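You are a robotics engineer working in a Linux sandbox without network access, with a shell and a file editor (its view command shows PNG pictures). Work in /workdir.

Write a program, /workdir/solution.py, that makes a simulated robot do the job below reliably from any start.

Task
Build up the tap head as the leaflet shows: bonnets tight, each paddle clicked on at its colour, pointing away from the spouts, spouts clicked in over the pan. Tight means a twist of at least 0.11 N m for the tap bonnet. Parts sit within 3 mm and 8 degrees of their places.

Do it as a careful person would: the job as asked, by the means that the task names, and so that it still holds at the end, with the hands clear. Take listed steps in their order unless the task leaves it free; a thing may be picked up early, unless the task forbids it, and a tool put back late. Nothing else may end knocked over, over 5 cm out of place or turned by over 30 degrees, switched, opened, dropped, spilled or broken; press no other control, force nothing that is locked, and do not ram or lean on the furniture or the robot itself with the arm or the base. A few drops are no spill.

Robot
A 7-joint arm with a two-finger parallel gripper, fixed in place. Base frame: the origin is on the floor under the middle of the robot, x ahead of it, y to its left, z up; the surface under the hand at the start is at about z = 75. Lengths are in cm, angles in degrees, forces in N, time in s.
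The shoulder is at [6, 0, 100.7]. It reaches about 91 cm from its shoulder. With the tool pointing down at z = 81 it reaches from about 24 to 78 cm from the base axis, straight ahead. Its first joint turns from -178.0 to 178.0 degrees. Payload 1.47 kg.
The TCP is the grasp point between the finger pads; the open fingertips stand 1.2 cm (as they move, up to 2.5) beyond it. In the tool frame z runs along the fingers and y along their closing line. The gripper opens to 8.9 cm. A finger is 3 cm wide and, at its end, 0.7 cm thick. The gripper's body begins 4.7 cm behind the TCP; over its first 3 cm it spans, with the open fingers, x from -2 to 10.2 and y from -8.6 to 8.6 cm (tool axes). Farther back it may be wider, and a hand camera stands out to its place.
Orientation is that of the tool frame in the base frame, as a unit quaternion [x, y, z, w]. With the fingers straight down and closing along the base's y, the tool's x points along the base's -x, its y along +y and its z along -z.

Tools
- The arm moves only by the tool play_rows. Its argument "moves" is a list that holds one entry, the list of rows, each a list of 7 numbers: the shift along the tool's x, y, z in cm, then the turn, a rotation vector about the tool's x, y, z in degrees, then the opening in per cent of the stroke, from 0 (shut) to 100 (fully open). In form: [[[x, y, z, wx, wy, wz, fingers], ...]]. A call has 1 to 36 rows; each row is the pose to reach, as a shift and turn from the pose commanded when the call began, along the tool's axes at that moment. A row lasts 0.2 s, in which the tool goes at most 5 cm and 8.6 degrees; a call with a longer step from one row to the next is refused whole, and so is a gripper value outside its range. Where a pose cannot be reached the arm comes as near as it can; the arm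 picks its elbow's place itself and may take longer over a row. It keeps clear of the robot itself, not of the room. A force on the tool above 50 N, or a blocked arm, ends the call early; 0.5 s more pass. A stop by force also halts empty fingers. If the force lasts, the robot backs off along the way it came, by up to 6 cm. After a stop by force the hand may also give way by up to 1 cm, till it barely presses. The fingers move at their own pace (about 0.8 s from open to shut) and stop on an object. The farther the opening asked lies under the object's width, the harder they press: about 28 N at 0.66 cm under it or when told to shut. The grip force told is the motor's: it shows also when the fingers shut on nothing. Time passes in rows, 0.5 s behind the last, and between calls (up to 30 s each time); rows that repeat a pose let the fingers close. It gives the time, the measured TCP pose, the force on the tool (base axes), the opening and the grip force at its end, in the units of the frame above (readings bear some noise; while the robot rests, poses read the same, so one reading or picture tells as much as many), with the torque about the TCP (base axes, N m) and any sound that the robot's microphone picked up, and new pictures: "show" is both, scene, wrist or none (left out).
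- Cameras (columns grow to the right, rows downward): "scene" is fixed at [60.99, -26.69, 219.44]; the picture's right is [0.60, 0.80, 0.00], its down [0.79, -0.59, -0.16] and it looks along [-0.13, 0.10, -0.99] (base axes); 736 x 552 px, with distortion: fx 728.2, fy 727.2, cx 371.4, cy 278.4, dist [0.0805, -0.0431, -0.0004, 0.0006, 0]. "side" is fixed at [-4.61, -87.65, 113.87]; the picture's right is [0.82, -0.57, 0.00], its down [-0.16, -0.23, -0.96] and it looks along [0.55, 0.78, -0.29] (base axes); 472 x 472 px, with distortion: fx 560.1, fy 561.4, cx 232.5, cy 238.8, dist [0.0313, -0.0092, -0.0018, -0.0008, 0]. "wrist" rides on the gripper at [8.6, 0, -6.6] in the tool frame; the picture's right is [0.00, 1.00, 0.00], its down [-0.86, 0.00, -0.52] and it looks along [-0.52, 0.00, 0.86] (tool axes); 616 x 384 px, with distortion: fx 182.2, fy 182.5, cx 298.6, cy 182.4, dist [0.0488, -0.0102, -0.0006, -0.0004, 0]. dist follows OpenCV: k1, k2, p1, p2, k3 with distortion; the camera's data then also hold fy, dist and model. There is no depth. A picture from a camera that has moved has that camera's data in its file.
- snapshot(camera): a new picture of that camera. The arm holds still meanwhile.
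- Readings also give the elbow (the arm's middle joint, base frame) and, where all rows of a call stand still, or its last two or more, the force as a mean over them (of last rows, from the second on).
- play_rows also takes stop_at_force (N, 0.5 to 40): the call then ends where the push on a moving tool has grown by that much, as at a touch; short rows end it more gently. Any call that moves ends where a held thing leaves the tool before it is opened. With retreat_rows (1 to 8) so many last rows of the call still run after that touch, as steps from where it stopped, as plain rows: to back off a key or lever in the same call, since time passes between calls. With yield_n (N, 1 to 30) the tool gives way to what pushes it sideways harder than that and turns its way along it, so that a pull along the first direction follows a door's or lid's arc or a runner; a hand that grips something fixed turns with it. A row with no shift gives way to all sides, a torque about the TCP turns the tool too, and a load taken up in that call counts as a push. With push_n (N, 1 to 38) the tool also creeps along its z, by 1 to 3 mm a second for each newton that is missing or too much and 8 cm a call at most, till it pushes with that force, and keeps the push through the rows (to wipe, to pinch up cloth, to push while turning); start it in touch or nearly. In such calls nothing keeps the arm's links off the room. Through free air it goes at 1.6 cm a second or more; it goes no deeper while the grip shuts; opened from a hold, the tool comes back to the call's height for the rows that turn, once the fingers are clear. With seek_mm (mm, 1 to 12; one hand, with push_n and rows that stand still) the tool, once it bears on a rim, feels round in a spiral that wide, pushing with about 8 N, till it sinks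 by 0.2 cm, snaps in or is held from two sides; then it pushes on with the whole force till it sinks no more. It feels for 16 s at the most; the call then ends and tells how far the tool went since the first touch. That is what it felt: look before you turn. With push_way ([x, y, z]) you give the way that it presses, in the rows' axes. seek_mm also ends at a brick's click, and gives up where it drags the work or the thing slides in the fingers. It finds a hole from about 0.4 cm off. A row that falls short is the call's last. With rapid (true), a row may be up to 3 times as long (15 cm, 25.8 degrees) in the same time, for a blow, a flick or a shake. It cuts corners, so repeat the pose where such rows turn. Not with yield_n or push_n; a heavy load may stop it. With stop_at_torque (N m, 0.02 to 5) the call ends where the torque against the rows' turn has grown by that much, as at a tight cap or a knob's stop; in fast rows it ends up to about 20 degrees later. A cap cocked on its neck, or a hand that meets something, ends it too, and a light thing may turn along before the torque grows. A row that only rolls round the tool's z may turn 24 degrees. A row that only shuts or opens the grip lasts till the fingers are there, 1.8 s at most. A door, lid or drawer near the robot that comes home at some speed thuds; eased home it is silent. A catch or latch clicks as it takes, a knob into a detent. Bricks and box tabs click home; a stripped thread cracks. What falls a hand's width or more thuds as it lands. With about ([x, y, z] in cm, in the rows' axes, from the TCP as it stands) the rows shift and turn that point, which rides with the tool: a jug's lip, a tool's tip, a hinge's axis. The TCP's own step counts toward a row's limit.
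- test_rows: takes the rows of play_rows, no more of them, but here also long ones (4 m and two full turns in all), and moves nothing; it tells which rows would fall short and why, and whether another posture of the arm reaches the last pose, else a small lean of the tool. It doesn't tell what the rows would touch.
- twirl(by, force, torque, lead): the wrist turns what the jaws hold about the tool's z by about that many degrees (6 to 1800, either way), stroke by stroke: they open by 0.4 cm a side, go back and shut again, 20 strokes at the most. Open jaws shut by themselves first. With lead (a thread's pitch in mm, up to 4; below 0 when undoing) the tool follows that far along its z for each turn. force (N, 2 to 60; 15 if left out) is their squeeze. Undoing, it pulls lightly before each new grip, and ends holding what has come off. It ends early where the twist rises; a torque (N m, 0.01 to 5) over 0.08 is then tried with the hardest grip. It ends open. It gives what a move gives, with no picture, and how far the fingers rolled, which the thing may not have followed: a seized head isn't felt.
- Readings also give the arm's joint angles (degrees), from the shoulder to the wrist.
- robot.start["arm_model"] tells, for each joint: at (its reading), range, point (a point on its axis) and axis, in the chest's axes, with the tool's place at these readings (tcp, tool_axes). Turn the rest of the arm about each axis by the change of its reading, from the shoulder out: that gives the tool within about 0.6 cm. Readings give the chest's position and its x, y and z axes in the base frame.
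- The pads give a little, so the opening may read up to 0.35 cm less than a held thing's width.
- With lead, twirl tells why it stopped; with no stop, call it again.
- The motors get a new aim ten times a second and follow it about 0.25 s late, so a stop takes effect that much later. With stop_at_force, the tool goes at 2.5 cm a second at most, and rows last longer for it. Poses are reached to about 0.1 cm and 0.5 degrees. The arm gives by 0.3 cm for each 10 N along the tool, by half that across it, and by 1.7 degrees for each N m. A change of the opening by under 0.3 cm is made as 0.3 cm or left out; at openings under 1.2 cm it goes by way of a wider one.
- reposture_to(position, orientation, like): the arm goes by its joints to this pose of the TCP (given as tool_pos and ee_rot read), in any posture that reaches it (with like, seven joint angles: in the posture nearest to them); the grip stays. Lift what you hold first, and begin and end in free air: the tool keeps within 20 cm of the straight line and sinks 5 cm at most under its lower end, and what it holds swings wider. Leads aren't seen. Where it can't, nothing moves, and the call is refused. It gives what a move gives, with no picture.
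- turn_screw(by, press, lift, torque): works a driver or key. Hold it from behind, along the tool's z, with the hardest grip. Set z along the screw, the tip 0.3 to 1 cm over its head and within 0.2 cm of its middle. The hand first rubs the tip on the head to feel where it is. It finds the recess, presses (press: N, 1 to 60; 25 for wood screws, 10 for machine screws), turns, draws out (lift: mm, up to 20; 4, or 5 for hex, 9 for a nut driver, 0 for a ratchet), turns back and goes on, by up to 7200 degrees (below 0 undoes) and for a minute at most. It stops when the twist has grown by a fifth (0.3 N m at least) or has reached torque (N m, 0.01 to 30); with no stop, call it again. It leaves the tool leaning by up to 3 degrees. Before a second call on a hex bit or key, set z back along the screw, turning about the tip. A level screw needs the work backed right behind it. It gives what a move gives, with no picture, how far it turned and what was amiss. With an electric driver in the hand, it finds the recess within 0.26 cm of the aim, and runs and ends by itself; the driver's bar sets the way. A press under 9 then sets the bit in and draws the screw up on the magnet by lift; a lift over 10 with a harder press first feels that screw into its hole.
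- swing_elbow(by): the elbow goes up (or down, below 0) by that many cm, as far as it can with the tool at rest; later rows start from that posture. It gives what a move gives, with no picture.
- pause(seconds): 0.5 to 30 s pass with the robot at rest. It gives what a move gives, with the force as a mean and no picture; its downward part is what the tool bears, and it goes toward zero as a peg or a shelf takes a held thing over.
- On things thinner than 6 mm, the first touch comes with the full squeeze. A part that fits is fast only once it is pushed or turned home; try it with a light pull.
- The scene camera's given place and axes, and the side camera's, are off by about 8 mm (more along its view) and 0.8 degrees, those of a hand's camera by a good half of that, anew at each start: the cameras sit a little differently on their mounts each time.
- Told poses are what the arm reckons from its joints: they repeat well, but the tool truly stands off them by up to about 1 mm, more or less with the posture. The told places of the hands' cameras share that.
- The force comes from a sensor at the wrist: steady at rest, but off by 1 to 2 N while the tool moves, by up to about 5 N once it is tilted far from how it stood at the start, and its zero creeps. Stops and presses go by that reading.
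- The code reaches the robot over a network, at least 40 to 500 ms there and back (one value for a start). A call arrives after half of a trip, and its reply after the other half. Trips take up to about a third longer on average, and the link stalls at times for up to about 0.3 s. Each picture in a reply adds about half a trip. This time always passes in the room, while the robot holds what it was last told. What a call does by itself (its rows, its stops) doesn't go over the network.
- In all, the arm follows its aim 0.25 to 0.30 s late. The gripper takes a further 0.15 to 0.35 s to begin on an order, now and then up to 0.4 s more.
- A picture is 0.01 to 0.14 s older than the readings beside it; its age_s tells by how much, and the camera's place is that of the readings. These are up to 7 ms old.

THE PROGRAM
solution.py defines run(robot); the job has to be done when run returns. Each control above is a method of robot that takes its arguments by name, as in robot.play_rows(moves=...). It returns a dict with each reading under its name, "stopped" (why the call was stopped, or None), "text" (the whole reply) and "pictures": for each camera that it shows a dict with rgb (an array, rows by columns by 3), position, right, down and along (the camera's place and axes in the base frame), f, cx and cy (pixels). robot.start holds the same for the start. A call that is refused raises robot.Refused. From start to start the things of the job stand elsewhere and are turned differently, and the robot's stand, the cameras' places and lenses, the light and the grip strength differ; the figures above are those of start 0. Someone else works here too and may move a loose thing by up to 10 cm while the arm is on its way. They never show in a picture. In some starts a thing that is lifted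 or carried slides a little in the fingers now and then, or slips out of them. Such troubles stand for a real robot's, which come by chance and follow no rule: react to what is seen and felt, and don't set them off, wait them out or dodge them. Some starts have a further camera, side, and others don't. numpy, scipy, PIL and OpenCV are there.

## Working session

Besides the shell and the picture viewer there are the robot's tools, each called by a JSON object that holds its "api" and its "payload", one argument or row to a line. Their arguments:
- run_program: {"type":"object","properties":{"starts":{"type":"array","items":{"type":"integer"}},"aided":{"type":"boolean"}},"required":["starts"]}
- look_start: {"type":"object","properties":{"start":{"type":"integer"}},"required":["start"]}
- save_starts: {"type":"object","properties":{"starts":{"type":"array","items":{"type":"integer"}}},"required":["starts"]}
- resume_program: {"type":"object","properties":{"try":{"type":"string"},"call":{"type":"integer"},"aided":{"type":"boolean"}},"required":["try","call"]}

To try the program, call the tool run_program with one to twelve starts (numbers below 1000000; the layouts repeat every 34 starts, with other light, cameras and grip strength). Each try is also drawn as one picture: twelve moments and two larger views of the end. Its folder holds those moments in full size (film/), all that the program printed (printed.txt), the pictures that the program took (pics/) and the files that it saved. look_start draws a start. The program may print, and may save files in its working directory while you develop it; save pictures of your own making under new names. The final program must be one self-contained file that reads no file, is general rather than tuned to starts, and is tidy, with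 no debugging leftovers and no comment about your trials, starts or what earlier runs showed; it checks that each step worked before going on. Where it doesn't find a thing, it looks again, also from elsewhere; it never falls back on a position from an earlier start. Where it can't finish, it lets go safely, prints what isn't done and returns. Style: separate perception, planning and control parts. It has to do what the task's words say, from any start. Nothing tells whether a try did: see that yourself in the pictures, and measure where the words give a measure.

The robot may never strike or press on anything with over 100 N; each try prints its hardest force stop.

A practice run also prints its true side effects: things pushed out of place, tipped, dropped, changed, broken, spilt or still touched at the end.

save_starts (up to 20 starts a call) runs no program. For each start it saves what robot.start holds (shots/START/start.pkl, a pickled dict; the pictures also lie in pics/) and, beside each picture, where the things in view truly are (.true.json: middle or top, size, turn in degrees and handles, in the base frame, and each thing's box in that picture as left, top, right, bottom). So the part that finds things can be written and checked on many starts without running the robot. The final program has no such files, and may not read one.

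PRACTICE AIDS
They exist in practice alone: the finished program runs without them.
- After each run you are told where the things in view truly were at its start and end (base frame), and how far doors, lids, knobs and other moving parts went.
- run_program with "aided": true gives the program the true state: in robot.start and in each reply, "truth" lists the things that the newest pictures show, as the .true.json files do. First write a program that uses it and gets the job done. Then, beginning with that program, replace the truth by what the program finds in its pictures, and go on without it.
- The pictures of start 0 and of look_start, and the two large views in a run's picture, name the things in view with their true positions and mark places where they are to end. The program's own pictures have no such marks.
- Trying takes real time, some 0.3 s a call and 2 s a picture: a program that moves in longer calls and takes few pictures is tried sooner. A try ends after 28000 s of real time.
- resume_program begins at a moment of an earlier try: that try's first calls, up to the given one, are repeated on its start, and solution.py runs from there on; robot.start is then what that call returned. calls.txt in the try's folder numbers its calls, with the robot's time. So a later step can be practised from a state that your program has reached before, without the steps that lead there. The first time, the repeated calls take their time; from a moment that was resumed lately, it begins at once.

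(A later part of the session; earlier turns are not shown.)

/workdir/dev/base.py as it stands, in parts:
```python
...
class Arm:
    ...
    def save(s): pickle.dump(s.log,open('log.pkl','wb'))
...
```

{"api": "run_program", "payload": {
  "starts": [252,253,254,255,256,257,258,259]
}}

```text
start 252: the program ran to its end; ended at 1270 s after 531 calls; force stops 0; side effects: none; picture: runs/050_start252/film.png
truly, at the start (base frame, cm): drip pan middle [28.1, 20.1, 76.0], turned -95.0 degrees; drip grille middle [26.6, -14.6, 76.6], turned -91.0 degrees; tap plunger middle [35.2, -8.6, 77.3], turned 30.0 degrees; tap spring middle [57.9, 6.1, 75.7], turned -55.0 degrees; tap plunger middle [45.9, 26.8, 77.3], turned 137.0 degrees; tap spring middle [62.1, 32.1, 75.7], turned -119.0 degrees; tap plunger middle [47.8, 22.7, 77.3], turned 104.0 degrees; tap spring middle [43.7, -3.2, 76.9], turned -31.0 degrees; tap bonnet middle [36.6, 29.4, 75.9], turned 84.0 degrees; red tap paddle middle [28.0, -33.6, 76.0], turned -6.0 degrees; spout middle [35.4, -26.3, 79.3], turned 0.0 degrees; tap bonnet middle [38.5, 35.7, 75.9], turned 110.0 degrees; yellow tap paddle middle [35.2, -35.5, 76.0], turned 161.0 degrees; spout middle [41.4, -26.3, 79.3], turned 0.0 degrees; tap bonnet middle [63.2, 13.9, 75.9], turned 92.0 degrees; blue tap paddle middle [51.2, -38.3, 76.0], turned 110.0 degrees
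truly, at the end (base frame, cm): drip pan middle [40.3, -4.0, 76.6], turned 90.0 degrees; drip grille middle [40.2, -4.1, 77.6], turned -90.0 degrees; tap plunger middle [50.6, 4.5, 81.9], turned 40.0 degrees; tap spring middle [50.5, -12.4, 81.5], turned -111.0 degrees; tap plunger middle [50.5, -12.5, 81.9], turned 96.0 degrees; tap spring middle [50.6, -4.1, 81.6], turned -145.0 degrees; tap plunger middle [50.6, -4.0, 81.9], turned 64.0 degrees; tap spring middle [50.6, 4.4, 81.6], turned -25.0 degrees; tap bonnet middle [50.5, -4.0, 81.9], turned 35.0 degrees; red tap paddle middle [52.4, 4.5, 83.8], turned -91.0 degrees; spout middle [43.7, 4.5, 81.6], turned -89.0 degrees; tap bonnet middle [50.5, 4.5, 81.9], turned 55.0 degrees; yellow tap paddle middle [52.4, -4.0, 83.8], turned -90.0 degrees; spout middle [43.7, -12.5, 81.6], turned -89.0 degrees; tap bonnet middle [50.5, -12.5, 81.9], turned -23.0 degrees; blue tap paddle middle [52.4, -12.5, 83.8], turned -90.0 degrees
While clearing the pocket: the spring is not where it was
The tap head is built up.

start 253: the program ran to its end; ended at 1382 s after 623 calls; force stops 0; side effects: none; picture: runs/050_start253/film.png
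truly, at the start (base frame, cm): drip pan middle [31.4, 20.1, 76.0], turned -86.0 degrees; drip grille middle [34.5, -12.2, 76.6], turned -70.0 degrees; tap plunger middle [58.0, 29.3, 77.3], turned 176.0 degrees; tap spring middle [44.8, 17.4, 75.7], turned 145.0 degrees; tap plunger middle [61.9, 4.3, 77.3], turned 20.0 degrees; tap spring middle [42.1, 4.7, 76.9], turned -138.0 degrees; tap plunger middle [61.5, 28.6, 77.3], turned -23.0 degrees; tap spring middle [46.3, 34.6, 75.7], turned 123.0 degrees; tap bonnet middle [40.4, 36.4, 75.9], turned 53.0 degrees; red tap paddle middle [38.8, -34.2, 76.0], turned 24.0 degrees; spout middle [48.5, -24.9, 79.3], turned 14.0 degrees; tap bonnet middle [43.4, 41.8, 75.9], turned -6.0 degrees; yellow tap paddle middle [46.7, -33.6, 76.0], turned 98.0 degrees; spout middle [54.4, -23.4, 79.3], turned 14.0 degrees; tap bonnet middle [68.1, 37.7, 75.9], turned 129.0 degrees; blue tap paddle middle [64.6, -33.4, 76.0], turned 71.0 degrees
truly, at the end (base frame, cm): drip pan middle [45.3, 1.1, 76.6], turned -89.0 degrees; drip grille middle [45.3, 1.2, 77.6], turned -89.0 degrees; tap plunger middle [55.5, 9.6, 81.9], turned 152.0 degrees; tap spring middle [55.5, 9.6, 81.6], turned 55.0 degrees; tap plunger middle [55.5, -7.4, 81.9], turned -45.0 degrees; tap spring middle [55.5, -7.5, 81.6], turned -131.0 degrees; tap plunger middle [55.5, 1.1, 81.9], turned -56.0 degrees; tap spring middle [55.5, 1.1, 81.6], turned 89.0 degrees; tap bonnet middle [55.5, 1.0, 81.9], turned 13.0 degrees; red tap paddle middle [57.3, 9.5, 83.8], turned -91.0 degrees; spout middle [48.6, 9.5, 81.6], turned -89.0 degrees; tap bonnet middle [55.5, 9.5, 81.9], turned -86.0 degrees; yellow tap paddle middle [57.3, 1.1, 83.8], turned -88.0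 degrees; spout middle [48.7, -7.5, 81.6], turned -89.0 degrees; tap bonnet middle [55.5, -7.5, 81.9], turned 114.0 degrees; blue tap paddle middle [57.4, -7.5, 83.8], turned -89.0 degrees
While fitting the pan: the arm was stopped: stopped in row 2: the held thing left the tool; the commanded pose is now the measured one
While fitting the bonnet of the blue valve: the bonnet is not where it was
While fitting the bonnet of the blue valve: no bonnet is in sight
While fitting the bonnet of the blue valve: no bonnet is in sight
The tap head is built up.

start 254: the program ran to its end; ended at 1337 s after 545 calls; force stops 0; side effects: none; picture: runs/050_start254/film.png
truly, at the start (base frame, cm): drip pan middle [29.7, 22.9, 76.0], turned -92.0 degrees; drip grille middle [43.3, -19.0, 76.6], turned 177.0 degrees; tap plunger middle [37.8, 29.0, 77.3], turned 144.0 degrees; tap spring middle [63.4, 44.0, 75.7], turned -61.0 degrees; tap plunger middle [60.7, 13.3, 77.3], turned 54.0 degrees; tap spring middle [51.5, 39.1, 76.7], turned 42.0 degrees; tap plunger middle [63.1, 36.5, 77.3], turned -106.0 degrees; tap spring middle [63.5, 25.4, 75.7], turned 175.0 degrees; tap bonnet middle [33.5, 54.4, 75.9], turned -12.0 degrees; red tap paddle middle [35.5, -30.0, 76.0], turned 20.0 degrees; spout middle [35.7, -4.7, 79.3], turned -16.0 degrees; tap bonnet middle [51.1, 57.6, 75.9], turned -128.0 degrees; yellow tap paddle middle [51.0, -26.0, 76.0], turned -118.0 degrees; spout middle [41.5, -6.3, 79.3], turned -16.0 degrees; tap bonnet middle [46.4, 52.0, 75.9], turned 172.0 degrees; blue tap paddle middle [73.1, -21.6, 76.0], turned 122.0 degrees
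truly, at the end (base frame, cm): drip pan middle [45.2, 16.0, 76.6], turned -90.0 degrees; drip grille middle [45.3, 16.0, 77.6], turned -91.0 degrees; tap plunger middle [55.4, 16.0, 81.9], turned 125.0 degrees; tap spring middle [55.5, 24.5, 81.6], turned -69.0 degrees; tap plunger middle [55.5, 7.5, 81.9], turned 45.0 degrees; tap spring middle [55.5, 7.5, 81.6], turned 9.0 degrees; tap plunger middle [55.5, 24.5, 81.9], turned -89.0 degrees; tap spring middle [55.5, 16.1, 81.6], turned 137.0 degrees; tap bonnet middle [55.5, 7.5, 81.9], turned -77.0 degrees; red tap paddle middle [57.3, 24.5, 83.8], turned -89.0 degrees; spout middle [48.6, 24.5, 81.6], turned -90.0 degrees; tap bonnet middle [55.5, 24.5, 81.9], turned -166.0 degrees; yellow tap paddle middle [57.3, 16.1, 83.8], turned -86.0 degrees; spout middle [48.6, 7.5, 81.6], turned -90.0 degrees; tap bonnet middle [55.5, 16.0, 81.9], turned 139.0 degrees; blue tap paddle middle [57.3, 7.5, 83.8], turned -90.0 degrees
While fitting the spring of the red valve: the spring is not where it was
The tap head is built up.

start 255: the program ran to its end; ended at 1153 s after 481 calls; force stops 0; side effects: none; picture: runs/050_start255/film.png
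truly, at the start (base frame, cm): drip pan middle [22.7, 34.7, 76.0], turned -52.0 degrees; drip grille middle [40.8, 16.1, 76.6], turned -43.0 degrees; tap plunger middle [26.2, 68.2, 77.3], turned 153.0 degrees; tap spring middle [30.8, 38.7, 75.7], turned 65.0 degrees; tap plunger middle [26.8, 41.6, 77.3], turned -13.0 degrees; tap spring middle [37.6, 55.8, 75.7], turned 93.0 degrees; tap plunger middle [35.5, 74.1, 77.3], turned 61.0 degrees; tap spring middle [45.1, 58.8, 75.7], turned 151.0 degrees; tap bonnet middle [13.1, 61.0, 75.9], turned 85.0 degrees; red tap paddle middle [60.7, 5.2, 76.0], turned 176.0 degrees; spout middle [60.9, 19.9, 79.3], turned 65.0 degrees; tap bonnet middle [28.0, 63.4, 75.9], turned -149.0 degrees; yellow tap paddle middle [71.7, 22.2, 76.0], turned 105.0 degrees; spout middle [63.4, 25.3, 79.3], turned 65.0 degrees; tap bonnet middle [34.5, 66.4, 75.9], turned 6.0 degrees; blue tap paddle middle [79.2, 34.2, 76.0], turned -100.0 degrees
truly, at the end (base frame, cm): drip pan middle [42.0, 36.3, 76.6], turned -45.0 degrees; drip grille middle [41.9, 36.2, 77.6], turned -45.0 degrees; tap plunger middle [49.1, 43.4, 81.9], turned 125.0 degrees; tap spring middle [49.2, 43.4, 81.6], turned 61.0 degrees; tap plunger middle [55.2, 37.5, 81.9], turned -39.0 degrees; tap spring middle [55.1, 37.6, 81.5], turned -6.0 degrees; tap plunger middle [43.1, 49.6, 81.9], turned 68.0 degrees; tap spring middle [43.2, 49.5, 81.6], turned 106.0 degrees; tap bonnet middle [43.1, 49.5, 81.9], turned 48.0 degrees; red tap paddle middle [44.5, 50.8, 83.8], turned -47.0 degrees; spout middle [38.3, 44.6, 81.6], turned -44.0 degrees; tap bonnet middle [55.2, 37.5, 81.9], turned 170.0 degrees; yellow tap paddle middle [50.5, 44.8, 83.8], turned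 -45.0 degrees; spout middle [50.3, 32.6, 81.6], turned -45.0 degrees; tap bonnet middle [49.1, 43.5, 81.9], turned -13.0 degrees; blue tap paddle middle [56.5, 38.8, 83.8], turned -45.0 degrees
The tap head is built up.

start 256: the program ran to its end; ended at 1176 s after 488 calls; force stops 0; side effects: none; picture: runs/050_start256/film.png
truly, at the start (base frame, cm): drip pan middle [35.2, 23.7, 76.0], turned -91.0 degrees; drip grille middle [31.5, -16.0, 76.6], turned -84.0 degrees; tap plunger middle [64.1, 23.5, 77.3], turned -149.0 degrees; tap spring middle [29.2, 1.0, 75.7], turned 118.0 degrees; tap plunger middle [53.8, 45.1, 77.3], turned 90.0 degrees; tap spring middle [70.4, 38.8, 75.7], turned -54.0 degrees; tap plunger middle [60.3, 17.6, 77.3], turned -60.0 degrees; tap spring middle [68.0, 29.7, 75.7], turned 75.0 degrees; tap bonnet middle [34.4, 42.5, 75.9], turned 32.0 degrees; red tap paddle middle [49.5, -33.3, 76.0], turned -140.0 degrees; spout middle [44.5, -20.8, 79.3], turned -1.0 degrees; tap bonnet middle [60.2, 44.1, 75.9], turned -30.0 degrees; yellow tap paddle middle [41.2, -40.9, 76.0], turned -10.0 degrees; spout middle [50.5, -20.9, 79.3], turned -1.0 degrees; tap bonnet middle [45.9, 29.2, 75.9], turned -157.0 degrees; blue tap paddle middle [58.8, -30.3, 76.0], turned 39.0 degrees
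truly, at the end (base frame, cm): drip pan middle [45.4, 0.9, 76.6], turned -90.0 degrees; drip grille middle [45.3, 1.0, 77.6], turned -90.0 degrees; tap plunger middle [55.6, 9.5, 81.9], turned -161.0 degrees; tap spring middle [55.5, 1.0, 81.5], turned 124.0 degrees; tap plunger middle [55.5, -7.5, 81.9], turned 12.0 degrees; tap spring middle [55.5, -7.5, 81.5], turned -108.0 degrees; tap plunger middle [55.5, 1.0, 81.9], turned -83.0 degrees; tap spring middle [55.5, 9.6, 81.6], turned 61.0 degrees; tap bonnet middle [55.5, 9.5, 81.9], turned -28.0 degrees; red tap paddle middle [57.3, 9.5, 83.8], turned -92.0 degrees; spout middle [48.7, 1.0, 81.6], turned -89.0 degrees; tap bonnet middle [55.5, -7.5, 81.9], turned -143.0 degrees; yellow tap paddle middle [57.3, 1.0, 83.8], turned -90.0 degrees; spout middle [48.7, -7.5, 81.6], turned -90.0 degrees; tap bonnet middle [55.5, 1.0, 81.9], turned 178.0 degrees; blue tap paddle middle [57.4, -7.5, 83.8], turned -90.0 degrees
The tap head is built up.

start 257: the program ran to its end; ended at 1818 s after 671 calls; force stops 0; side effects: none; picture: runs/050_start257/film.png
truly, at the start (base frame, cm): drip pan middle [39.9, -9.7, 76.0], turned -141.0 degrees; drip grille middle [14.3, -30.1, 76.6], turned -119.0 degrees; tap plunger middle [57.1, -28.8, 77.3], turned 30.0 degrees; tap spring middle [40.0, -25.7, 76.3], turned 54.0 degrees; tap plunger middle [31.1, -6.3, 77.3], turned -101.0 degrees; tap spring middle [63.8, -15.7, 75.7], turned 13.0 degrees; tap plunger middle [58.6, -25.1, 77.3], turned 115.0 degrees; tap spring middle [48.6, -16.5, 75.7], turned 88.0 degrees; tap bonnet middle [52.6, 2.3, 75.9], turned -140.0 degrees; red tap paddle middle [-0.3, -43.9, 76.0], turned -37.0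 degrees; spout middle [17.9, -41.3, 79.3], turned -39.0 degrees; tap bonnet middle [66.6, -21.3, 75.9], turned -137.0 degrees; yellow tap paddle middle [20.1, -60.2, 76.0], turned -47.0 degrees; spout middle [22.6, -45.1, 79.3], turned -39.0 degrees; tap bonnet middle [75.6, -15.3, 75.9], turned 87.0 degrees; blue tap paddle middle [28.4, -66.3, 76.0], turned 177.0 degrees
truly, at the end (base frame, cm): drip pan middle [36.4, -27.7, 76.6], turned -135.0 degrees; drip grille middle [36.2, -27.8, 77.6], turned -135.0 degrees; tap plunger middle [43.5, -35.0, 81.9], turned -10.0 degrees; tap spring middle [37.5, -41.0, 81.6], turned 119.0 degrees; tap plunger middle [37.5, -41.1, 81.9], turned -57.0 degrees; tap spring middle [43.4, -35.0, 81.5], turned -3.0 degrees; tap spring middle [49.5, -29.0, 81.5], turned 7.0 degrees; tap bonnet middle [49.5, -29.0, 81.9], turned -180.0 degrees; red tap paddle middle [50.8, -30.3, 83.8], turned -134.0 degrees; spout middle [44.6, -24.2, 81.6], turned -135.0 degrees; tap bonnet middle [43.5, -35.0, 81.9], turned -167.0 degrees; yellow tap paddle middle [44.7, -36.4, 83.8], turned -137.0 degrees; spout middle [32.6, -36.2, 81.6], turned -134.0 degrees; tap bonnet middle [37.5, -41.0, 81.9], turned 49.0 degrees; blue tap paddle middle [38.8, -42.3, 83.8], turned -133.0 degrees; spout middle [38.6, -30.2, 81.6], turned -134.0 degrees
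While fitting the spring of the red valve: the spring was not gripped well
While fitting the red paddle: the arm was stopped: stopped in row 9: the held thing left the tool; the commanded pose is now the measured one
While fitting the blue paddle: the blue paddle does not go in
The tap head is built up.

start 258: the program ran to its end; ended at 1406 s after 491 calls; force stops 0; side effects: none; picture: runs/050_start258/film.png
truly, at the start (base frame, cm): drip pan middle [2.5, 46.9, 76.0], turned -44.0 degrees; drip grille middle [30.7, 22.5, 76.6], turned -43.0 degrees; tap plunger middle [-1.2, 58.6, 77.3], turned 59.0 degrees; tap spring middle [42.8, 51.8, 75.7], turned 9.0 degrees; tap plunger middle [16.7, 69.3, 77.3], turned 118.0 degrees; tap spring middle [-5.6, 70.8, 75.7], turned 59.0 degrees; tap plunger middle [25.3, 65.4, 77.3], turned -146.0 degrees; tap spring middle [27.7, 41.3, 76.3], turned 49.0 degrees; tap bonnet middle [-9.5, 64.6, 75.9], turned -175.0 degrees; red tap paddle middle [49.6, 12.5, 76.0], turned -42.0 degrees; spout middle [38.8, 25.2, 79.3], turned 15.0 degrees; tap bonnet middle [11.4, 70.3, 75.9], turned -34.0 degrees; yellow tap paddle middle [66.0, 22.2, 76.0], turned 40.0 degrees; spout middle [44.6, 26.7, 79.3], turned 15.0 degrees; tap bonnet middle [21.6, 77.4, 75.9], turned -87.0 degrees; blue tap paddle middle [56.2, 39.4, 76.0], turned 86.0 degrees
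truly, at the end (base frame, cm): drip pan middle [27.8, 43.4, 76.6], turned -45.0 degrees; drip grille middle [27.6, 43.4, 77.6], turned -45.0 degrees; tap plunger middle [29.0, 56.6, 81.9], turned 22.0 degrees; tap plunger middle [35.0, 50.6, 81.9], turned 91.0 degrees; tap spring middle [41.0, 44.6, 81.5], turned -19.0 degrees; tap plunger middle [41.0, 44.6, 81.9], turned -171.0 degrees; tap spring middle [29.0, 56.6, 81.6], turned 79.0 degrees; tap bonnet middle [29.0, 56.6, 81.9], turned 145.0 degrees; red tap paddle middle [30.3, 57.9, 83.8], turned -45.0 degrees; spout middle [24.2, 51.7, 81.6], turned -44.0 degrees; tap bonnet middle [35.0, 50.6, 81.9], turned -62.0 degrees; yellow tap paddle middle [36.3, 51.9, 83.8], turned -45.0 degrees; spout middle [36.2, 39.7, 81.6], turned -45.0 degrees; tap bonnet middle [41.0, 44.5, 81.9], turned -87.0 degrees; blue tap paddle middle [42.3, 45.8, 83.8], turned -46.0 degrees; spout middle [30.2, 45.7, 81.6], turned -45.0 degrees
The tap head is built up.

start 259: the program ran to its end; ended at 1285 s after 544 calls; force stops 0; side effects: none; picture: runs/050_start259/film.png
truly, at the start (base frame, cm): drip pan middle [30.7, 28.4, 76.0], turned -85.0 degrees; drip grille middle [30.3, -0.1, 76.6], turned -87.0 degrees; tap plunger middle [59.7, 21.6, 77.3], turned 151.0 degrees; tap spring middle [46.5, 10.1, 76.3], turned -88.0 degrees; tap plunger middle [38.5, 48.3, 77.3], turned 17.0 degrees; tap spring middle [43.9, 13.1, 76.3], turned 83.0 degrees; tap plunger middle [72.8, 41.7, 77.3], turned -118.0 degrees; tap spring middle [38.6, 22.6, 75.7], turned 51.0 degrees; tap bonnet middle [38.3, 39.5, 75.9], turned -68.0 degrees; red tap paddle middle [36.1, -25.9, 76.0], turned -174.0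 degrees; spout middle [41.1, -10.5, 79.3], turned -20.0 degrees; tap bonnet middle [44.6, 43.1, 75.9], turned 177.0 degrees; yellow tap paddle middle [41.8, -33.7, 76.0], turned -168.0 degrees; spout middle [46.8, -12.6, 79.3], turned -20.0 degrees; tap bonnet middle [58.5, 42.6, 75.9], turned 24.0 degrees; blue tap paddle middle [52.0, -25.9, 76.0], turned 132.0 degrees
truly, at the end (base frame, cm): drip pan middle [45.3, 11.1, 76.6], turned -90.0 degrees; drip grille middle [45.3, 11.0, 77.6], turned -90.0 degrees; tap plunger middle [55.6, 2.5, 81.9], turned -24.0 degrees; tap spring middle [55.5, 11.1, 81.6], turned 11.0 degrees; tap plunger middle [55.5, 11.1, 81.9], turned -28.0 degrees; tap spring middle [55.5, 19.6, 81.6], turned -156.0 degrees; tap plunger middle [55.4, 19.5, 81.9], turned -44.0 degrees; tap spring middle [55.6, 2.5, 81.6], turned 40.0 degrees; tap bonnet middle [55.5, 11.0, 81.9], turned -104.0 degrees; red tap paddle middle [57.3, 19.5, 83.8], turned -89.0 degrees; spout middle [48.6, 19.5, 81.6], turned -89.0 degrees; tap bonnet middle [55.5, 19.5, 81.9], turned 142.0 degrees; yellow tap paddle middle [57.3, 11.0, 83.8], turned -90.0 degrees; spout middle [48.7, 2.5, 81.6], turned -90.0 degrees; tap bonnet middle [55.5, 2.5, 81.9], turned -9.0 degrees; blue tap paddle middle [57.3, 2.6, 83.8], turned -88.0 degrees
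While clearing the pocket: the spring was not gripped well
The tap head is built up.
```

```bash
cd /workdir; ls runs/050_start252 runs/050_start252/film; ls runs/050_start252/pics | tail -3; python - <<'E'
from PIL import Image
import glob
print(Image.open('/workdir/runs/050_start252/film.png').size)
for f in sorted(glob.glob('/workdir/runs/050_start252/film/*'))[-4:]:
    try: print(f, Image.open(f).size)
    except Exception as e: print(f)
E
```

```text
runs/050_start252:
calls.txt
film
film.png
pics
printed.txt
solution.py

runs/050_start252/film:
00_0s.png
01_36s.png
02_69s.png
03_109s.png
04_160s.png
05_228s.png
06_297s.png
07_418s.png
08_639s.png
09_982s.png
10_1094s.png
11_1270s.png
572_wrist.png
581_wrist.json
581_wrist.png
(1280, 1000)
/workdir/runs/050_start252/film/08_639s.png (640, 400)
/workdir/runs/050_start252/film/09_982s.png (640, 400)
/workdir/runs/050_start252/film/10_1094s.png (640, 400)
/workdir/runs/050_start252/film/11_1270s.png (640, 400)
```

View /workdir/runs/050_start252/film.png

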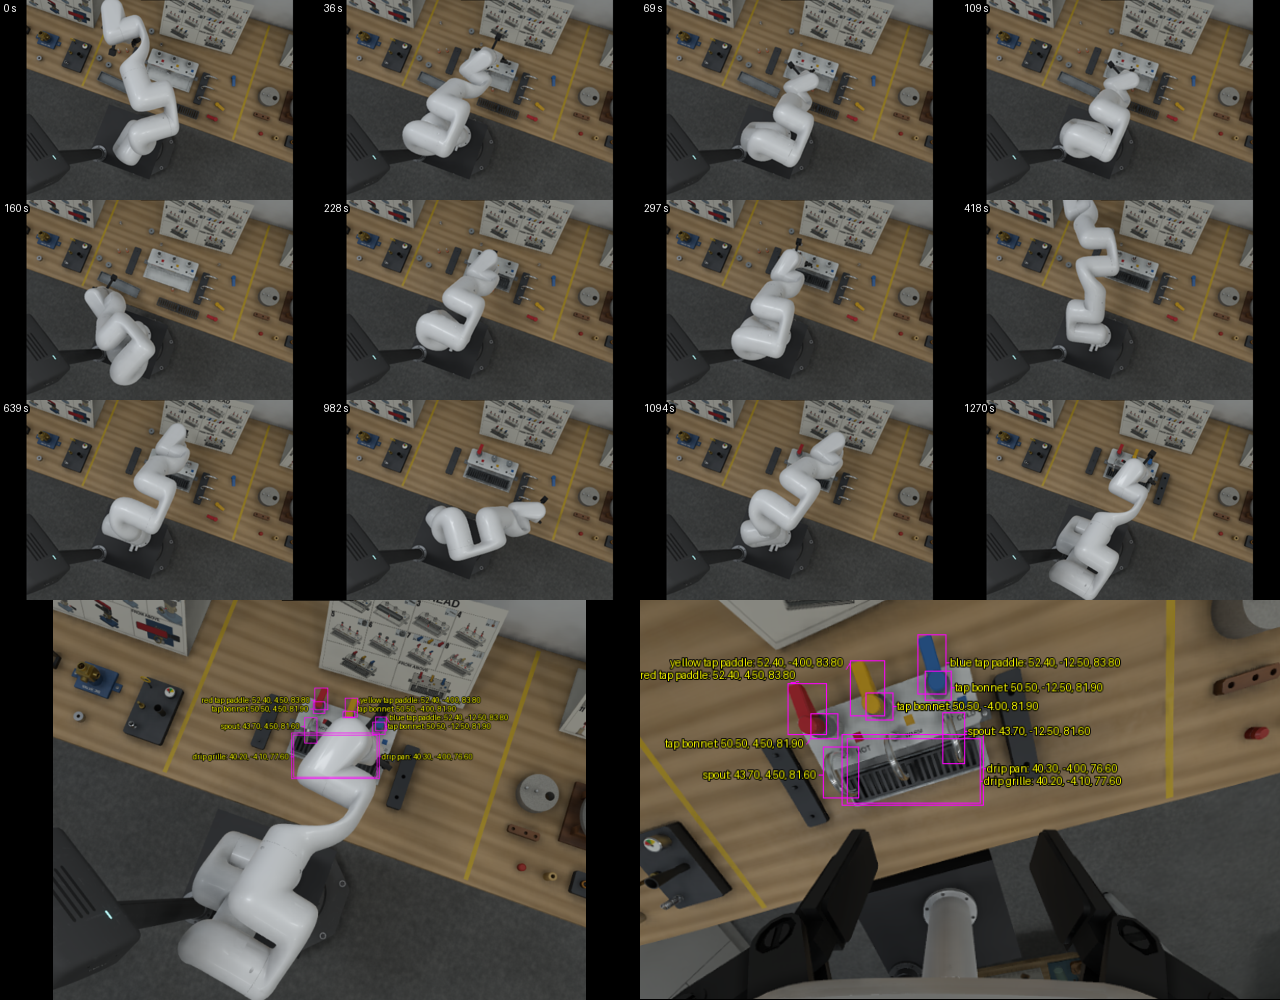

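```bash
cd /workdir; cat > dev/ends.py <<'E'
import sys,glob
from PIL import Image,ImageDraw
ds=sorted(glob.glob(f'/workdir/runs/{sys.argv[1]}_start*'))
W,H=480,330
im=Image.new('RGB',(W*3,H*((len(ds)+2)//3)))
for k,d in enumerate(ds):
    f=Image.open(d+'/film.png').crop((700,600,1100,875)).resize((W,H),Image.LANCZOS)
    ImageDraw.Draw(f).text((4,4),d[-3:],fill='white'); im.paste(f,(W*(k%3),H*(k//3)))
im.save('/workdir/v/a.png')
E
python dev/ends.py 050; cat runs/050_start257/printed.txt; grep -c snap runs/050_start25*/calls.txt; head -3 runs/050_start257/calls.txt | cut -c1-200
```

```text
While fitting the spring of the red valve: the spring was not gripped well
While fitting the red paddle: the arm was stopped: stopped in row 9: the held thing left the tool; the commanded pose is now the measured one
While fitting the blue paddle: the blue paddle does not go in
The tap head is built up.
runs/050_start252/calls.txt:120
runs/050_start253/calls.txt:160
runs/050_start254/calls.txt:122
runs/050_start255/calls.txt:106
runs/050_start256/calls.txt:105
runs/050_start257/calls.txt:159
runs/050_start258/calls.txt:107
runs/050_start259/calls.txt:125
1 0.3 s snapshot
2 4.3 s reposture_to
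3 6.6 s play_rows
```

View /workdir/v/a.png

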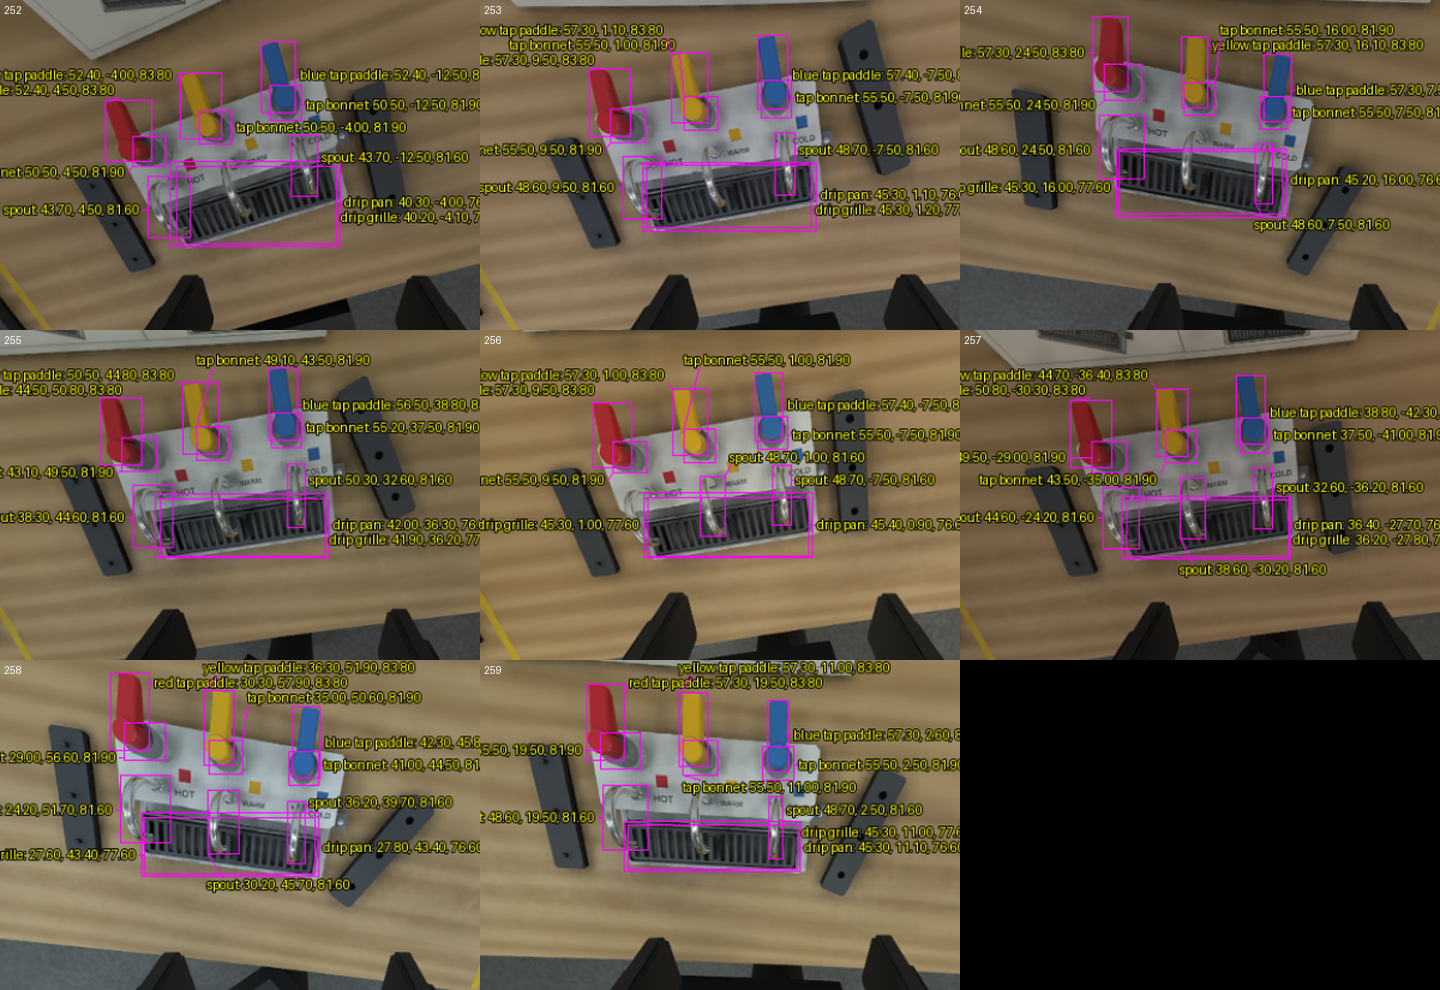

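{"api": "run_program", "payload": {
  "starts": [260,261,262,263,264,265,266,267]
}}

```text
start 260: the program ran to its end; ended at 1477 s after 588 calls; force stops 0; side effects: none; picture: runs/051_start260/film.png
truly, at the start (base frame, cm): drip pan middle [31.4, 14.7, 76.0], turned 107.0 degrees; drip grille middle [33.3, -16.2, 76.6], turned 88.0 degrees; tap plunger middle [52.7, 34.7, 77.3], turned -17.0 degrees; tap spring middle [39.5, 34.4, 75.7], turned 142.0 degrees; tap plunger middle [61.9, 35.9, 77.3], turned 44.0 degrees; tap spring middle [52.0, 29.3, 75.7], turned -6.0 degrees; tap plunger middle [60.6, 30.8, 77.3], turned 97.0 degrees; tap spring middle [39.4, -2.7, 75.7], turned 7.0 degrees; tap bonnet middle [43.7, 29.2, 75.9], turned -133.0 degrees; red tap paddle middle [43.0, -31.7, 76.0], turned -116.0 degrees; spout middle [43.4, -19.8, 79.3], turned -14.0 degrees; tap bonnet middle [41.0, 39.1, 75.9], turned 0.0 degrees; yellow tap paddle middle [42.4, -38.9, 76.0], turned -177.0 degrees; spout middle [49.2, -21.2, 79.3], turned -14.0 degrees; tap bonnet middle [69.9, 29.1, 75.9], turned 53.0 degrees; blue tap paddle middle [57.8, -32.4, 76.0], turned -16.0 degrees
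truly, at the end (base frame, cm): drip pan middle [45.4, 0.9, 76.6], turned 90.0 degrees; drip grille middle [45.5, 0.9, 77.6], turned 90.0 degrees; tap plunger middle [55.6, 1.0, 81.9], turned -53.0 degrees; tap spring middle [55.4, 9.6, 81.5], turned 92.0 degrees; tap plunger middle [55.6, -7.4, 81.9], turned 5.0 degrees; tap spring middle [55.6, 1.1, 81.6], turned -47.0 degrees; tap plunger middle [55.5, 9.5, 81.9], turned 74.0 degrees; tap spring middle [55.6, -7.5, 81.6], turned -11.0 degrees; tap bonnet middle [55.5, 9.5, 81.9], turned -159.0 degrees; red tap paddle middle [57.3, 9.5, 83.8], turned -90.0 degrees; spout middle [48.6, 9.6, 81.6], turned -92.0 degrees; tap bonnet middle [55.5, 1.0, 81.9], turned -57.0 degrees; yellow tap paddle middle [57.3, 1.1, 83.8], turned -87.0 degrees; spout middle [48.7, -7.5, 81.6], turned -90.0 degrees; tap bonnet middle [55.5, -7.5, 81.9], turned -3.0 degrees; blue tap paddle middle [57.4, -7.5, 83.8], turned -90.0 degrees
While fitting the red paddle: the arm was stopped: stopped in row 2: the held thing left the tool; the commanded pose is now the measured one
The tap head is built up.

start 261: the program ran to its end; ended at 1438 s after 494 calls; force stops 0; side effects: none; picture: runs/051_start261/film.png
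truly, at the start (base frame, cm): drip pan middle [31.5, 14.7, 76.0], turned -93.0 degrees; drip grille middle [33.4, -16.8, 76.6], turned -109.0 degrees; tap plunger middle [34.2, -0.2, 77.3], turned -58.0 degrees; tap spring middle [65.3, 12.7, 75.7], turned -27.0 degrees; tap plunger middle [67.3, 29.3, 77.3], turned 86.0 degrees; tap spring middle [63.6, 5.1, 75.7], turned -105.0 degrees; tap plunger middle [38.7, 10.7, 77.3], turned 55.0 degrees; tap spring middle [54.4, 26.3, 75.7], turned -39.0 degrees; tap bonnet middle [38.7, 25.1, 75.9], turned -102.0 degrees; red tap paddle middle [45.9, -41.6, 76.0], turned 172.0 degrees; spout middle [45.4, -29.2, 79.3], turned 19.0 degrees; tap bonnet middle [55.0, 38.2, 75.9], turned 134.0 degrees; yellow tap paddle middle [54.4, -43.0, 76.0], turned -177.0 degrees; spout middle [51.0, -27.2, 79.3], turned 19.0 degrees; tap bonnet middle [59.8, 27.0, 75.9], turned 7.0 degrees; blue tap paddle middle [68.7, -37.8, 76.0], turned 91.0 degrees
truly, at the end (base frame, cm): drip pan middle [45.3, -3.9, 76.6], turned 91.0 degrees; drip grille middle [45.2, -4.0, 77.6], turned -89.0 degrees; tap plunger middle [55.5, -12.5, 81.9], turned -64.0 degrees; tap spring middle [55.5, -4.0, 81.6], turned 178.0 degrees; tap plunger middle [55.5, -3.9, 81.9], turned -37.0 degrees; tap spring middle [55.5, 4.4, 81.6], turned -169.0 degrees; tap plunger middle [55.6, 4.5, 81.9], turned 47.0 degrees; tap spring middle [55.5, -12.5, 81.5], turned -74.0 degrees; tap bonnet middle [55.5, -4.0, 81.9], turned -149.0 degrees; red tap paddle middle [57.3, 4.6, 83.8], turned -88.0 degrees; spout middle [48.7, 4.5, 81.6], turned -89.0 degrees; tap bonnet middle [55.5, 4.5, 81.9], turned 135.0 degrees; yellow tap paddle middle [57.3, -4.0, 83.8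], turned -91.0 degrees; spout middle [48.7, -12.5, 81.6], turned -89.0 degrees; tap bonnet middle [55.5, -12.5, 81.9], turned -43.0 degrees; blue tap paddle middle [57.4, -12.5, 83.8], turned -90.0 degrees
The tap head is built up.

start 262: the program ran to its end; ended at 1187 s after 511 calls; force stops 0; side effects: none; picture: runs/051_start262/film.png
truly, at the start (base frame, cm): drip pan middle [14.7, 42.4, 76.0], turned -48.0 degrees; drip grille middle [37.4, 15.7, 76.6], turned 122.0 degrees; tap plunger middle [38.9, 59.0, 77.3], turned 2.0 degrees; tap spring middle [35.2, 57.4, 75.7], turned -44.0 degrees; tap plunger middle [9.0, 71.8, 77.3], turned 9.0 degrees; tap spring middle [29.2, 32.4, 75.7], turned -141.0 degrees; tap plunger middle [22.4, 61.0, 77.3], turned -172.0 degrees; tap spring middle [37.6, 27.3, 75.7], turned -46.0 degrees; tap bonnet middle [2.6, 62.9, 75.9], turned -164.0 degrees; red tap paddle middle [57.1, 3.9, 76.0], turned -39.0 degrees; spout middle [48.5, 18.6, 79.3], turned 26.0 degrees; tap bonnet middle [14.6, 58.7, 75.9], turned 140.0 degrees; yellow tap paddle middle [54.6, 11.1, 76.0], turned 125.0 degrees; spout middle [53.9, 21.2, 79.3], turned 26.0 degrees; tap bonnet middle [27.0, 67.6, 75.9], turned -178.0 degrees; blue tap paddle middle [74.4, 28.2, 76.0], turned -76.0 degrees
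truly, at the end (base frame, cm): drip pan middle [35.0, 36.3, 76.6], turned -45.0 degrees; drip grille middle [34.9, 36.2, 77.6], turned 135.0 degrees; tap plunger middle [36.0, 49.6, 81.9], turned -57.0 degrees; tap spring middle [48.1, 37.4, 81.5], turned -87.0 degrees; tap plunger middle [48.1, 37.5, 81.9], turned -49.0 degrees; tap spring middle [36.1, 49.5, 81.6], turned -120.0 degrees; tap plunger middle [42.1, 43.5, 81.9], turned 161.0 degrees; tap spring middle [42.2, 43.4, 81.6], turned -178.0 degrees; tap bonnet middle [36.1, 49.5, 81.9], turned 122.0 degrees; red tap paddle middle [37.4, 50.7, 83.8], turned -49.0 degrees; spout middle [37.2, 38.7, 81.6], turned -45.0 degrees; tap bonnet middle [42.1, 43.5, 81.9], turned 94.0 degrees; yellow tap paddle middle [43.4, 44.8, 83.8], turned -44.0 degrees; spout middle [43.2, 32.6, 81.6], turned -45.0 degrees; tap bonnet middle [48.1, 37.5, 81.9], turned 157.0 degrees; blue tap paddle middle [49.4, 38.8, 83.8], turned -45.0 degrees
The tap head is built up.

start 263: the program ran to its end; ended at 2420 s after 1044 calls; force stops 0; side effects: none; picture: runs/051_start263/film.png
truly, at the start (base frame, cm): drip pan middle [15.9, 37.7, 76.0], turned -42.0 degrees; drip grille middle [39.0, 16.8, 76.6], turned -52.0 degrees; tap plunger middle [18.3, 61.6, 77.3], turned 45.0 degrees; tap spring middle [34.8, 62.4, 76.7], turned 73.0 degrees; tap plunger middle [41.9, 53.2, 77.3], turned 131.0 degrees; tap spring middle [39.9, 60.0, 75.7], turned 21.0 degrees; tap plunger middle [13.1, 50.2, 77.3], turned 101.0 degrees; tap spring middle [22.9, 49.8, 75.7], turned -20.0 degrees; tap bonnet middle [10.4, 56.4, 75.9], turned -115.0 degrees; red tap paddle middle [54.9, -4.2, 76.0], turned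 8.0 degrees; spout middle [54.9, 21.0, 79.3], turned 63.0 degrees; tap bonnet middle [22.0, 68.6, 75.9], turned 62.0 degrees; yellow tap paddle middle [54.3, 8.1, 76.0], turned 34.0 degrees; spout middle [57.6, 26.4, 79.3], turned 63.0 degrees; tap bonnet middle [35.6, 77.1, 75.9], turned -150.0 degrees; blue tap paddle middle [62.2, 4.3, 76.0], turned -81.0 degrees
truly, at the end (base frame, cm): drip pan middle [34.9, 36.1, 76.6], turned -45.0 degrees; drip grille middle [34.8, 36.2, 77.6], turned -45.0 degrees; tap plunger middle [48.0, 37.5, 81.9], turned 8.0 degrees; tap spring middle [48.0, 37.4, 81.5], turned 41.0 degrees; tap plunger middle [42.1, 43.5, 81.9], turned 173.0 degrees; tap spring middle [42.2, 43.6, 81.6], turned -33.0 degrees; tap plunger middle [36.1, 49.5, 81.9], turned 76.0 degrees; tap spring middle [36.0, 49.5, 81.5], turned -35.0 degrees; tap bonnet middle [36.1, 49.5, 81.9], turned -132.0 degrees; red tap paddle middle [37.4, 50.8, 83.8], turned -45.0 degrees; spout middle [37.2, 38.7, 81.6], turned -45.0 degrees; tap bonnet middle [42.1, 43.5, 81.9], turned 34.0 degrees; yellow tap paddle middle [43.4, 44.7, 83.8], turned -47.0 degrees; spout middle [31.2, 44.7, 81.6], turned -46.0 degrees; tap bonnet middle [48.1, 37.5, 81.9], turned -150.0 degrees; blue tap paddle middle [49.4, 38.8, 83.8], turned -46.0 degrees
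While fitting the spout of the red valve: the arm was stopped: stopped in row 2: the held thing left the tool; the commanded pose is now the measured one
While fitting the spout of the red valve: the arm was stopped: stopped in row 2: the held thing left the tool; the commanded pose is now the measured one
While fitting the spout of the blue valve: the spout cannot be got at
While fitting the spout of the blue valve: the spout cannot be got at
While fitting the spout of the blue valve: the spout cannot be got at
While fitting the spout of the blue valve: the spout cannot be got at
While fitting the spout of the blue valve: the spout cannot be got at
While fitting the spout of the blue valve: the spout cannot be got at
While fitting the spout of the blue valve: the spout cannot be got at
While fitting the spout of the blue valve: the spout cannot be got at
While fitting the spout of the blue valve: the spout cannot be got at
While fitting the spout of the blue valve: the spout cannot be got at
While fitting the spout of the blue valve: the fingers met something beside the spout
While fitting the spout of the blue valve: the spout cannot be got at
While fitting the spout of the blue valve: the spout cannot be got at
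While fitting the spout of the blue valve: the spout cannot be got at
Not done: fitting the spout of the blue valve; clicking the spout of the blue valve in.

start 264: the program ran to its end; ended at 1219 s after 496 calls; force stops 0; side effects: none; picture: runs/051_start264/film.png
truly, at the start (base frame, cm): drip pan middle [41.2, 16.8, 76.0], turned -88.0 degrees; drip grille middle [40.1, -9.6, 76.6], turned -95.0 degrees; tap plunger middle [69.4, 19.9, 77.3], turned 172.0 degrees; tap spring middle [73.4, -0.3, 75.7], turned -112.0 degrees; tap plunger middle [51.0, 34.2, 77.3], turned -134.0 degrees; tap spring middle [68.3, 34.9, 75.7], turned -159.0 degrees; tap plunger middle [40.9, 35.3, 77.3], turned -96.0 degrees; tap spring middle [65.4, 18.0, 75.7], turned 116.0 degrees; tap bonnet middle [55.8, 35.5, 75.9], turned 146.0 degrees; red tap paddle middle [52.1, -32.0, 76.0], turned -172.0 degrees; spout middle [53.7, -20.8, 79.3], turned -9.0 degrees; tap bonnet middle [62.8, 37.1, 75.9], turned -136.0 degrees; yellow tap paddle middle [64.9, -34.2, 76.0], turned -168.0 degrees; spout middle [59.6, -21.7, 79.3], turned -9.0 degrees; tap bonnet middle [73.8, 10.9, 75.9], turned 53.0 degrees; blue tap paddle middle [71.0, -30.5, 76.0], turned 18.0 degrees
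truly, at the end (base frame, cm): drip pan middle [55.3, 1.0, 76.6], turned -89.0 degrees; drip grille middle [55.3, 0.9, 77.6], turned -89.0 degrees; tap plunger middle [65.5, -7.4, 81.9], turned 146.0 degrees; tap plunger middle [65.5, 9.5, 81.9], turned -160.0 degrees; tap spring middle [65.4, 9.5, 81.5], turned -164.0 degrees; tap plunger middle [65.5, 1.0, 81.9], turned -136.0 degrees; tap bonnet middle [65.5, 9.5, 81.9], turned 125.0 degrees; red tap paddle middle [67.3, 9.5, 83.8], turned -91.0 degrees; spout middle [58.7, 0.9, 81.6], turned -88.0 degrees; tap bonnet middle [65.5, 1.0, 81.9], turned -167.0 degrees; yellow tap paddle middle [67.3, 1.0, 83.8], turned -91.0 degrees; spout middle [58.7, -7.5, 81.6], turned -90.0 degrees; tap bonnet middle [65.5, -7.5, 81.9], turned -5.0 degrees; blue tap paddle middle [67.4, -7.6, 83.8], turned -93.0 degrees; spout middle [58.6, 9.5, 81.6], turned -90.0 degrees; spout holder middle [60.1, -18.8, 75.9], turned -99.0 degrees
While fitting the pan: the pan is not where it was
The tap head is built up.

start 265: the program ran to its end; ended at 1471 s after 676 calls; force stops 0; side effects: none; picture: runs/051_start265/film.png
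truly, at the start (base frame, cm): drip pan middle [32.2, 19.5, 76.0], turned -90.0 degrees; drip grille middle [32.4, -11.7, 76.6], turned -73.0 degrees; tap plunger middle [40.4, 18.9, 77.3], turned 47.0 degrees; tap spring middle [26.8, 31.8, 75.7], turned 92.0 degrees; tap plunger middle [29.6, 38.9, 77.3], turned 40.0 degrees; tap spring middle [45.4, 10.0, 76.3], turned 108.0 degrees; tap plunger middle [42.7, 23.0, 77.3], turned 76.0 degrees; tap spring middle [67.6, 35.1, 75.7], turned -35.0 degrees; tap bonnet middle [42.1, 39.5, 75.9], turned -164.0 degrees; red tap paddle middle [43.9, -27.3, 76.0], turned 53.0 degrees; spout middle [42.8, -19.1, 79.3], turned 4.0 degrees; tap bonnet middle [54.9, 38.9, 75.9], turned -159.0 degrees; yellow tap paddle middle [54.2, -36.3, 76.0], turned -175.0 degrees; spout middle [48.8, -18.7, 79.3], turned 4.0 degrees; tap bonnet middle [69.1, 42.8, 75.9], turned 30.0 degrees; blue tap paddle middle [62.9, -32.5, 76.0], turned -110.0 degrees
truly, at the end (base frame, cm): drip pan middle [45.4, 6.0, 76.6], turned -90.0 degrees; drip grille middle [45.4, 6.0, 77.6], turned -90.0 degrees; tap plunger middle [55.5, 6.1, 81.9], turned 68.0 degrees; tap spring middle [55.4, 6.1, 81.6], turned 49.0 degrees; tap plunger middle [55.5, 14.6, 81.9], turned 29.0 degrees; tap spring middle [55.4, 14.6, 81.6], turned 125.0 degrees; tap plunger middle [55.6, -2.5, 81.9], turned 158.0 degrees; tap spring middle [55.5, -2.4, 81.6], turned -64.0 degrees; tap bonnet middle [55.5, 14.5, 81.9], turned -168.0 degrees; red tap paddle middle [57.3, 14.4, 83.8], turned -93.0 degrees; spout middle [48.6, 14.5, 81.6], turned -89.0 degrees; tap bonnet middle [55.5, 6.0, 81.9], turned 176.0 degrees; yellow tap paddle middle [57.3, 6.1, 83.8], turned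 -89.0 degrees; spout middle [48.7, -2.5, 81.6], turned -90.0 degrees; tap bonnet middle [55.5, -2.5, 81.9], turned 1.0 degrees; blue tap paddle middle [57.3, -2.4, 83.8], turned -87.0 degrees
While fitting the plunger of the yellow valve: the arm was stopped: stopped in row 9: the held thing left the tool; the commanded pose is now the measured one
While fitting the plunger of the yellow valve: the plunger was not gripped well
The tap head is built up.

start 266: the program ran to its end; ended at 1493 s after 633 calls; force stops 0; side effects: none; picture: runs/051_start266/film.png
truly, at the start (base frame, cm): drip pan middle [39.4, 29.1, 76.0], turned -85.0 degrees; drip grille middle [37.3, 0.3, 76.6], turned -105.0 degrees; tap plunger middle [64.9, 56.2, 77.3], turned 137.0 degrees; tap spring middle [53.5, 30.4, 75.7], turned 1.0 degrees; tap plunger middle [67.6, 40.9, 77.3], turned -154.0 degrees; tap spring middle [54.1, 50.0, 75.7], turned -172.0 degrees; tap plunger middle [66.7, 14.4, 77.3], turned 145.0 degrees; tap spring middle [69.2, 24.8, 75.7], turned 89.0 degrees; tap bonnet middle [45.3, 47.4, 75.9], turned 68.0 degrees; red tap paddle middle [40.9, -18.8, 76.0], turned -72.0 degrees; spout middle [51.5, -11.5, 79.3], turned -18.0 degrees; tap bonnet middle [62.3, 43.2, 75.9], turned 107.0 degrees; yellow tap paddle middle [51.5, -28.2, 76.0], turned -68.0 degrees; spout middle [57.3, -13.3, 79.3], turned -18.0 degrees; tap bonnet middle [58.0, 60.3, 75.9], turned 49.0 degrees; blue tap paddle middle [70.2, -21.5, 76.0], turned -94.0 degrees
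truly, at the end (base frame, cm): drip pan middle [50.2, 15.9, 76.6], turned -90.0 degrees; drip grille middle [50.2, 15.9, 77.6], turned -89.0 degrees; tap plunger middle [60.5, 24.6, 81.9], turned 95.0 degrees; tap spring middle [60.5, 7.6, 81.5], turned -38.0 degrees; tap plunger middle [60.5, 7.5, 81.9], turned -179.0 degrees; tap spring middle [60.5, 16.1, 81.6], turned 153.0 degrees; tap plunger middle [60.6, 16.0, 81.9], turned 75.0 degrees; tap spring middle [60.4, 24.6, 81.6], turned 65.0 degrees; tap bonnet middle [60.5, 24.5, 81.9], turned 45.0 degrees; red tap paddle middle [62.3, 24.4, 83.8], turned -92.0 degrees; spout middle [53.7, 24.4, 81.6], turned -89.0 degrees; tap bonnet middle [60.5, 16.0, 81.9], turned 81.0 degrees; yellow tap paddle middle [62.3, 15.9, 83.8], turned -92.0 degrees; spout middle [53.7, 7.5, 81.6], turned -89.0 degrees; tap bonnet middle [60.5, 7.5, 81.9], turned 14.0 degrees; blue tap paddle middle [62.3, 7.6, 83.8], turned -87.0 degrees
While fitting the spring of the blue valve: the spring cannot be got at
While fitting the spring of the blue valve: the spring cannot be got at
While fitting the spring of the blue valve: the spring cannot be got at
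While fitting the spring of the blue valve: the spring cannot be got at
The tap head is built up.

start 267: the program ran to its end; ended at 1244 s after 510 calls; force stops 0; side effects: none; picture: runs/051_start267/film.png
truly, at the start (base frame, cm): drip pan middle [32.2, 19.5, 76.0], turned -90.0 degrees; drip grille middle [35.6, -7.4, 76.6], turned 113.0 degrees; tap plunger middle [61.7, 17.4, 77.3], turned 145.0 degrees; tap spring middle [37.8, 29.9, 75.7], turned 27.0 degrees; tap plunger middle [38.8, 12.9, 77.3], turned 141.0 degrees; tap spring middle [33.5, 38.8, 75.7], turned -171.0 degrees; tap plunger middle [60.4, 37.1, 77.3], turned 54.0 degrees; tap spring middle [30.8, 47.2, 75.7], turned 35.0 degrees; tap bonnet middle [47.7, 36.5, 75.9], turned -158.0 degrees; red tap paddle middle [32.3, -24.2, 76.0], turned -139.0 degrees; spout middle [51.9, -19.3, 79.3], turned 6.0 degrees; tap bonnet middle [41.4, 39.4, 75.9], turned -105.0 degrees; yellow tap paddle middle [54.2, -30.7, 76.0], turned 61.0 degrees; spout middle [57.9, -18.7, 79.3], turned 6.0 degrees; tap bonnet middle [61.6, 26.1, 75.9], turned -166.0 degrees; blue tap paddle middle [38.8, -35.9, 76.0], turned -47.0 degrees
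truly, at the end (base frame, cm): drip pan middle [45.3, 6.0, 76.6], turned -90.0 degrees; drip grille middle [45.2, 6.0, 77.6], turned 90.0 degrees; tap plunger middle [55.5, -2.5, 81.9], turned 79.0 degrees; tap spring middle [55.5, -2.6, 81.5], turned 8.0 degrees; tap plunger middle [55.6, 6.0, 81.9], turned 127.0 degrees; tap spring middle [55.5, 6.0, 81.6], turned 135.0 degrees; tap plunger middle [55.5, 14.4, 81.9], turned 34.0 degrees; tap spring middle [55.5, 14.5, 81.6], turned -12.0 degrees; tap bonnet middle [55.5, 14.5, 81.9], turned 134.0 degrees; red tap paddle middle [57.3, 14.5, 83.8], turned -89.0 degrees; spout middle [48.7, 14.5, 81.6], turned -90.0 degrees; tap bonnet middle [55.5, 6.0, 81.9], turned -132.0 degrees; yellow tap paddle middle [57.4, 6.0, 83.8], turned -91.0 degrees; spout middle [48.7, -2.6, 81.6], turned -88.0 degrees; tap bonnet middle [55.5, -2.5, 81.9], turned 20.0 degrees; blue tap paddle middle [57.3, -2.4, 83.8], turned -86.0 degrees
While fitting the bonnet of the red valve: the bonnet was not gripped well
The tap head is built up.
```

```bash
cd /workdir; python dev/ends.py 051
```

```text
(no output)
```

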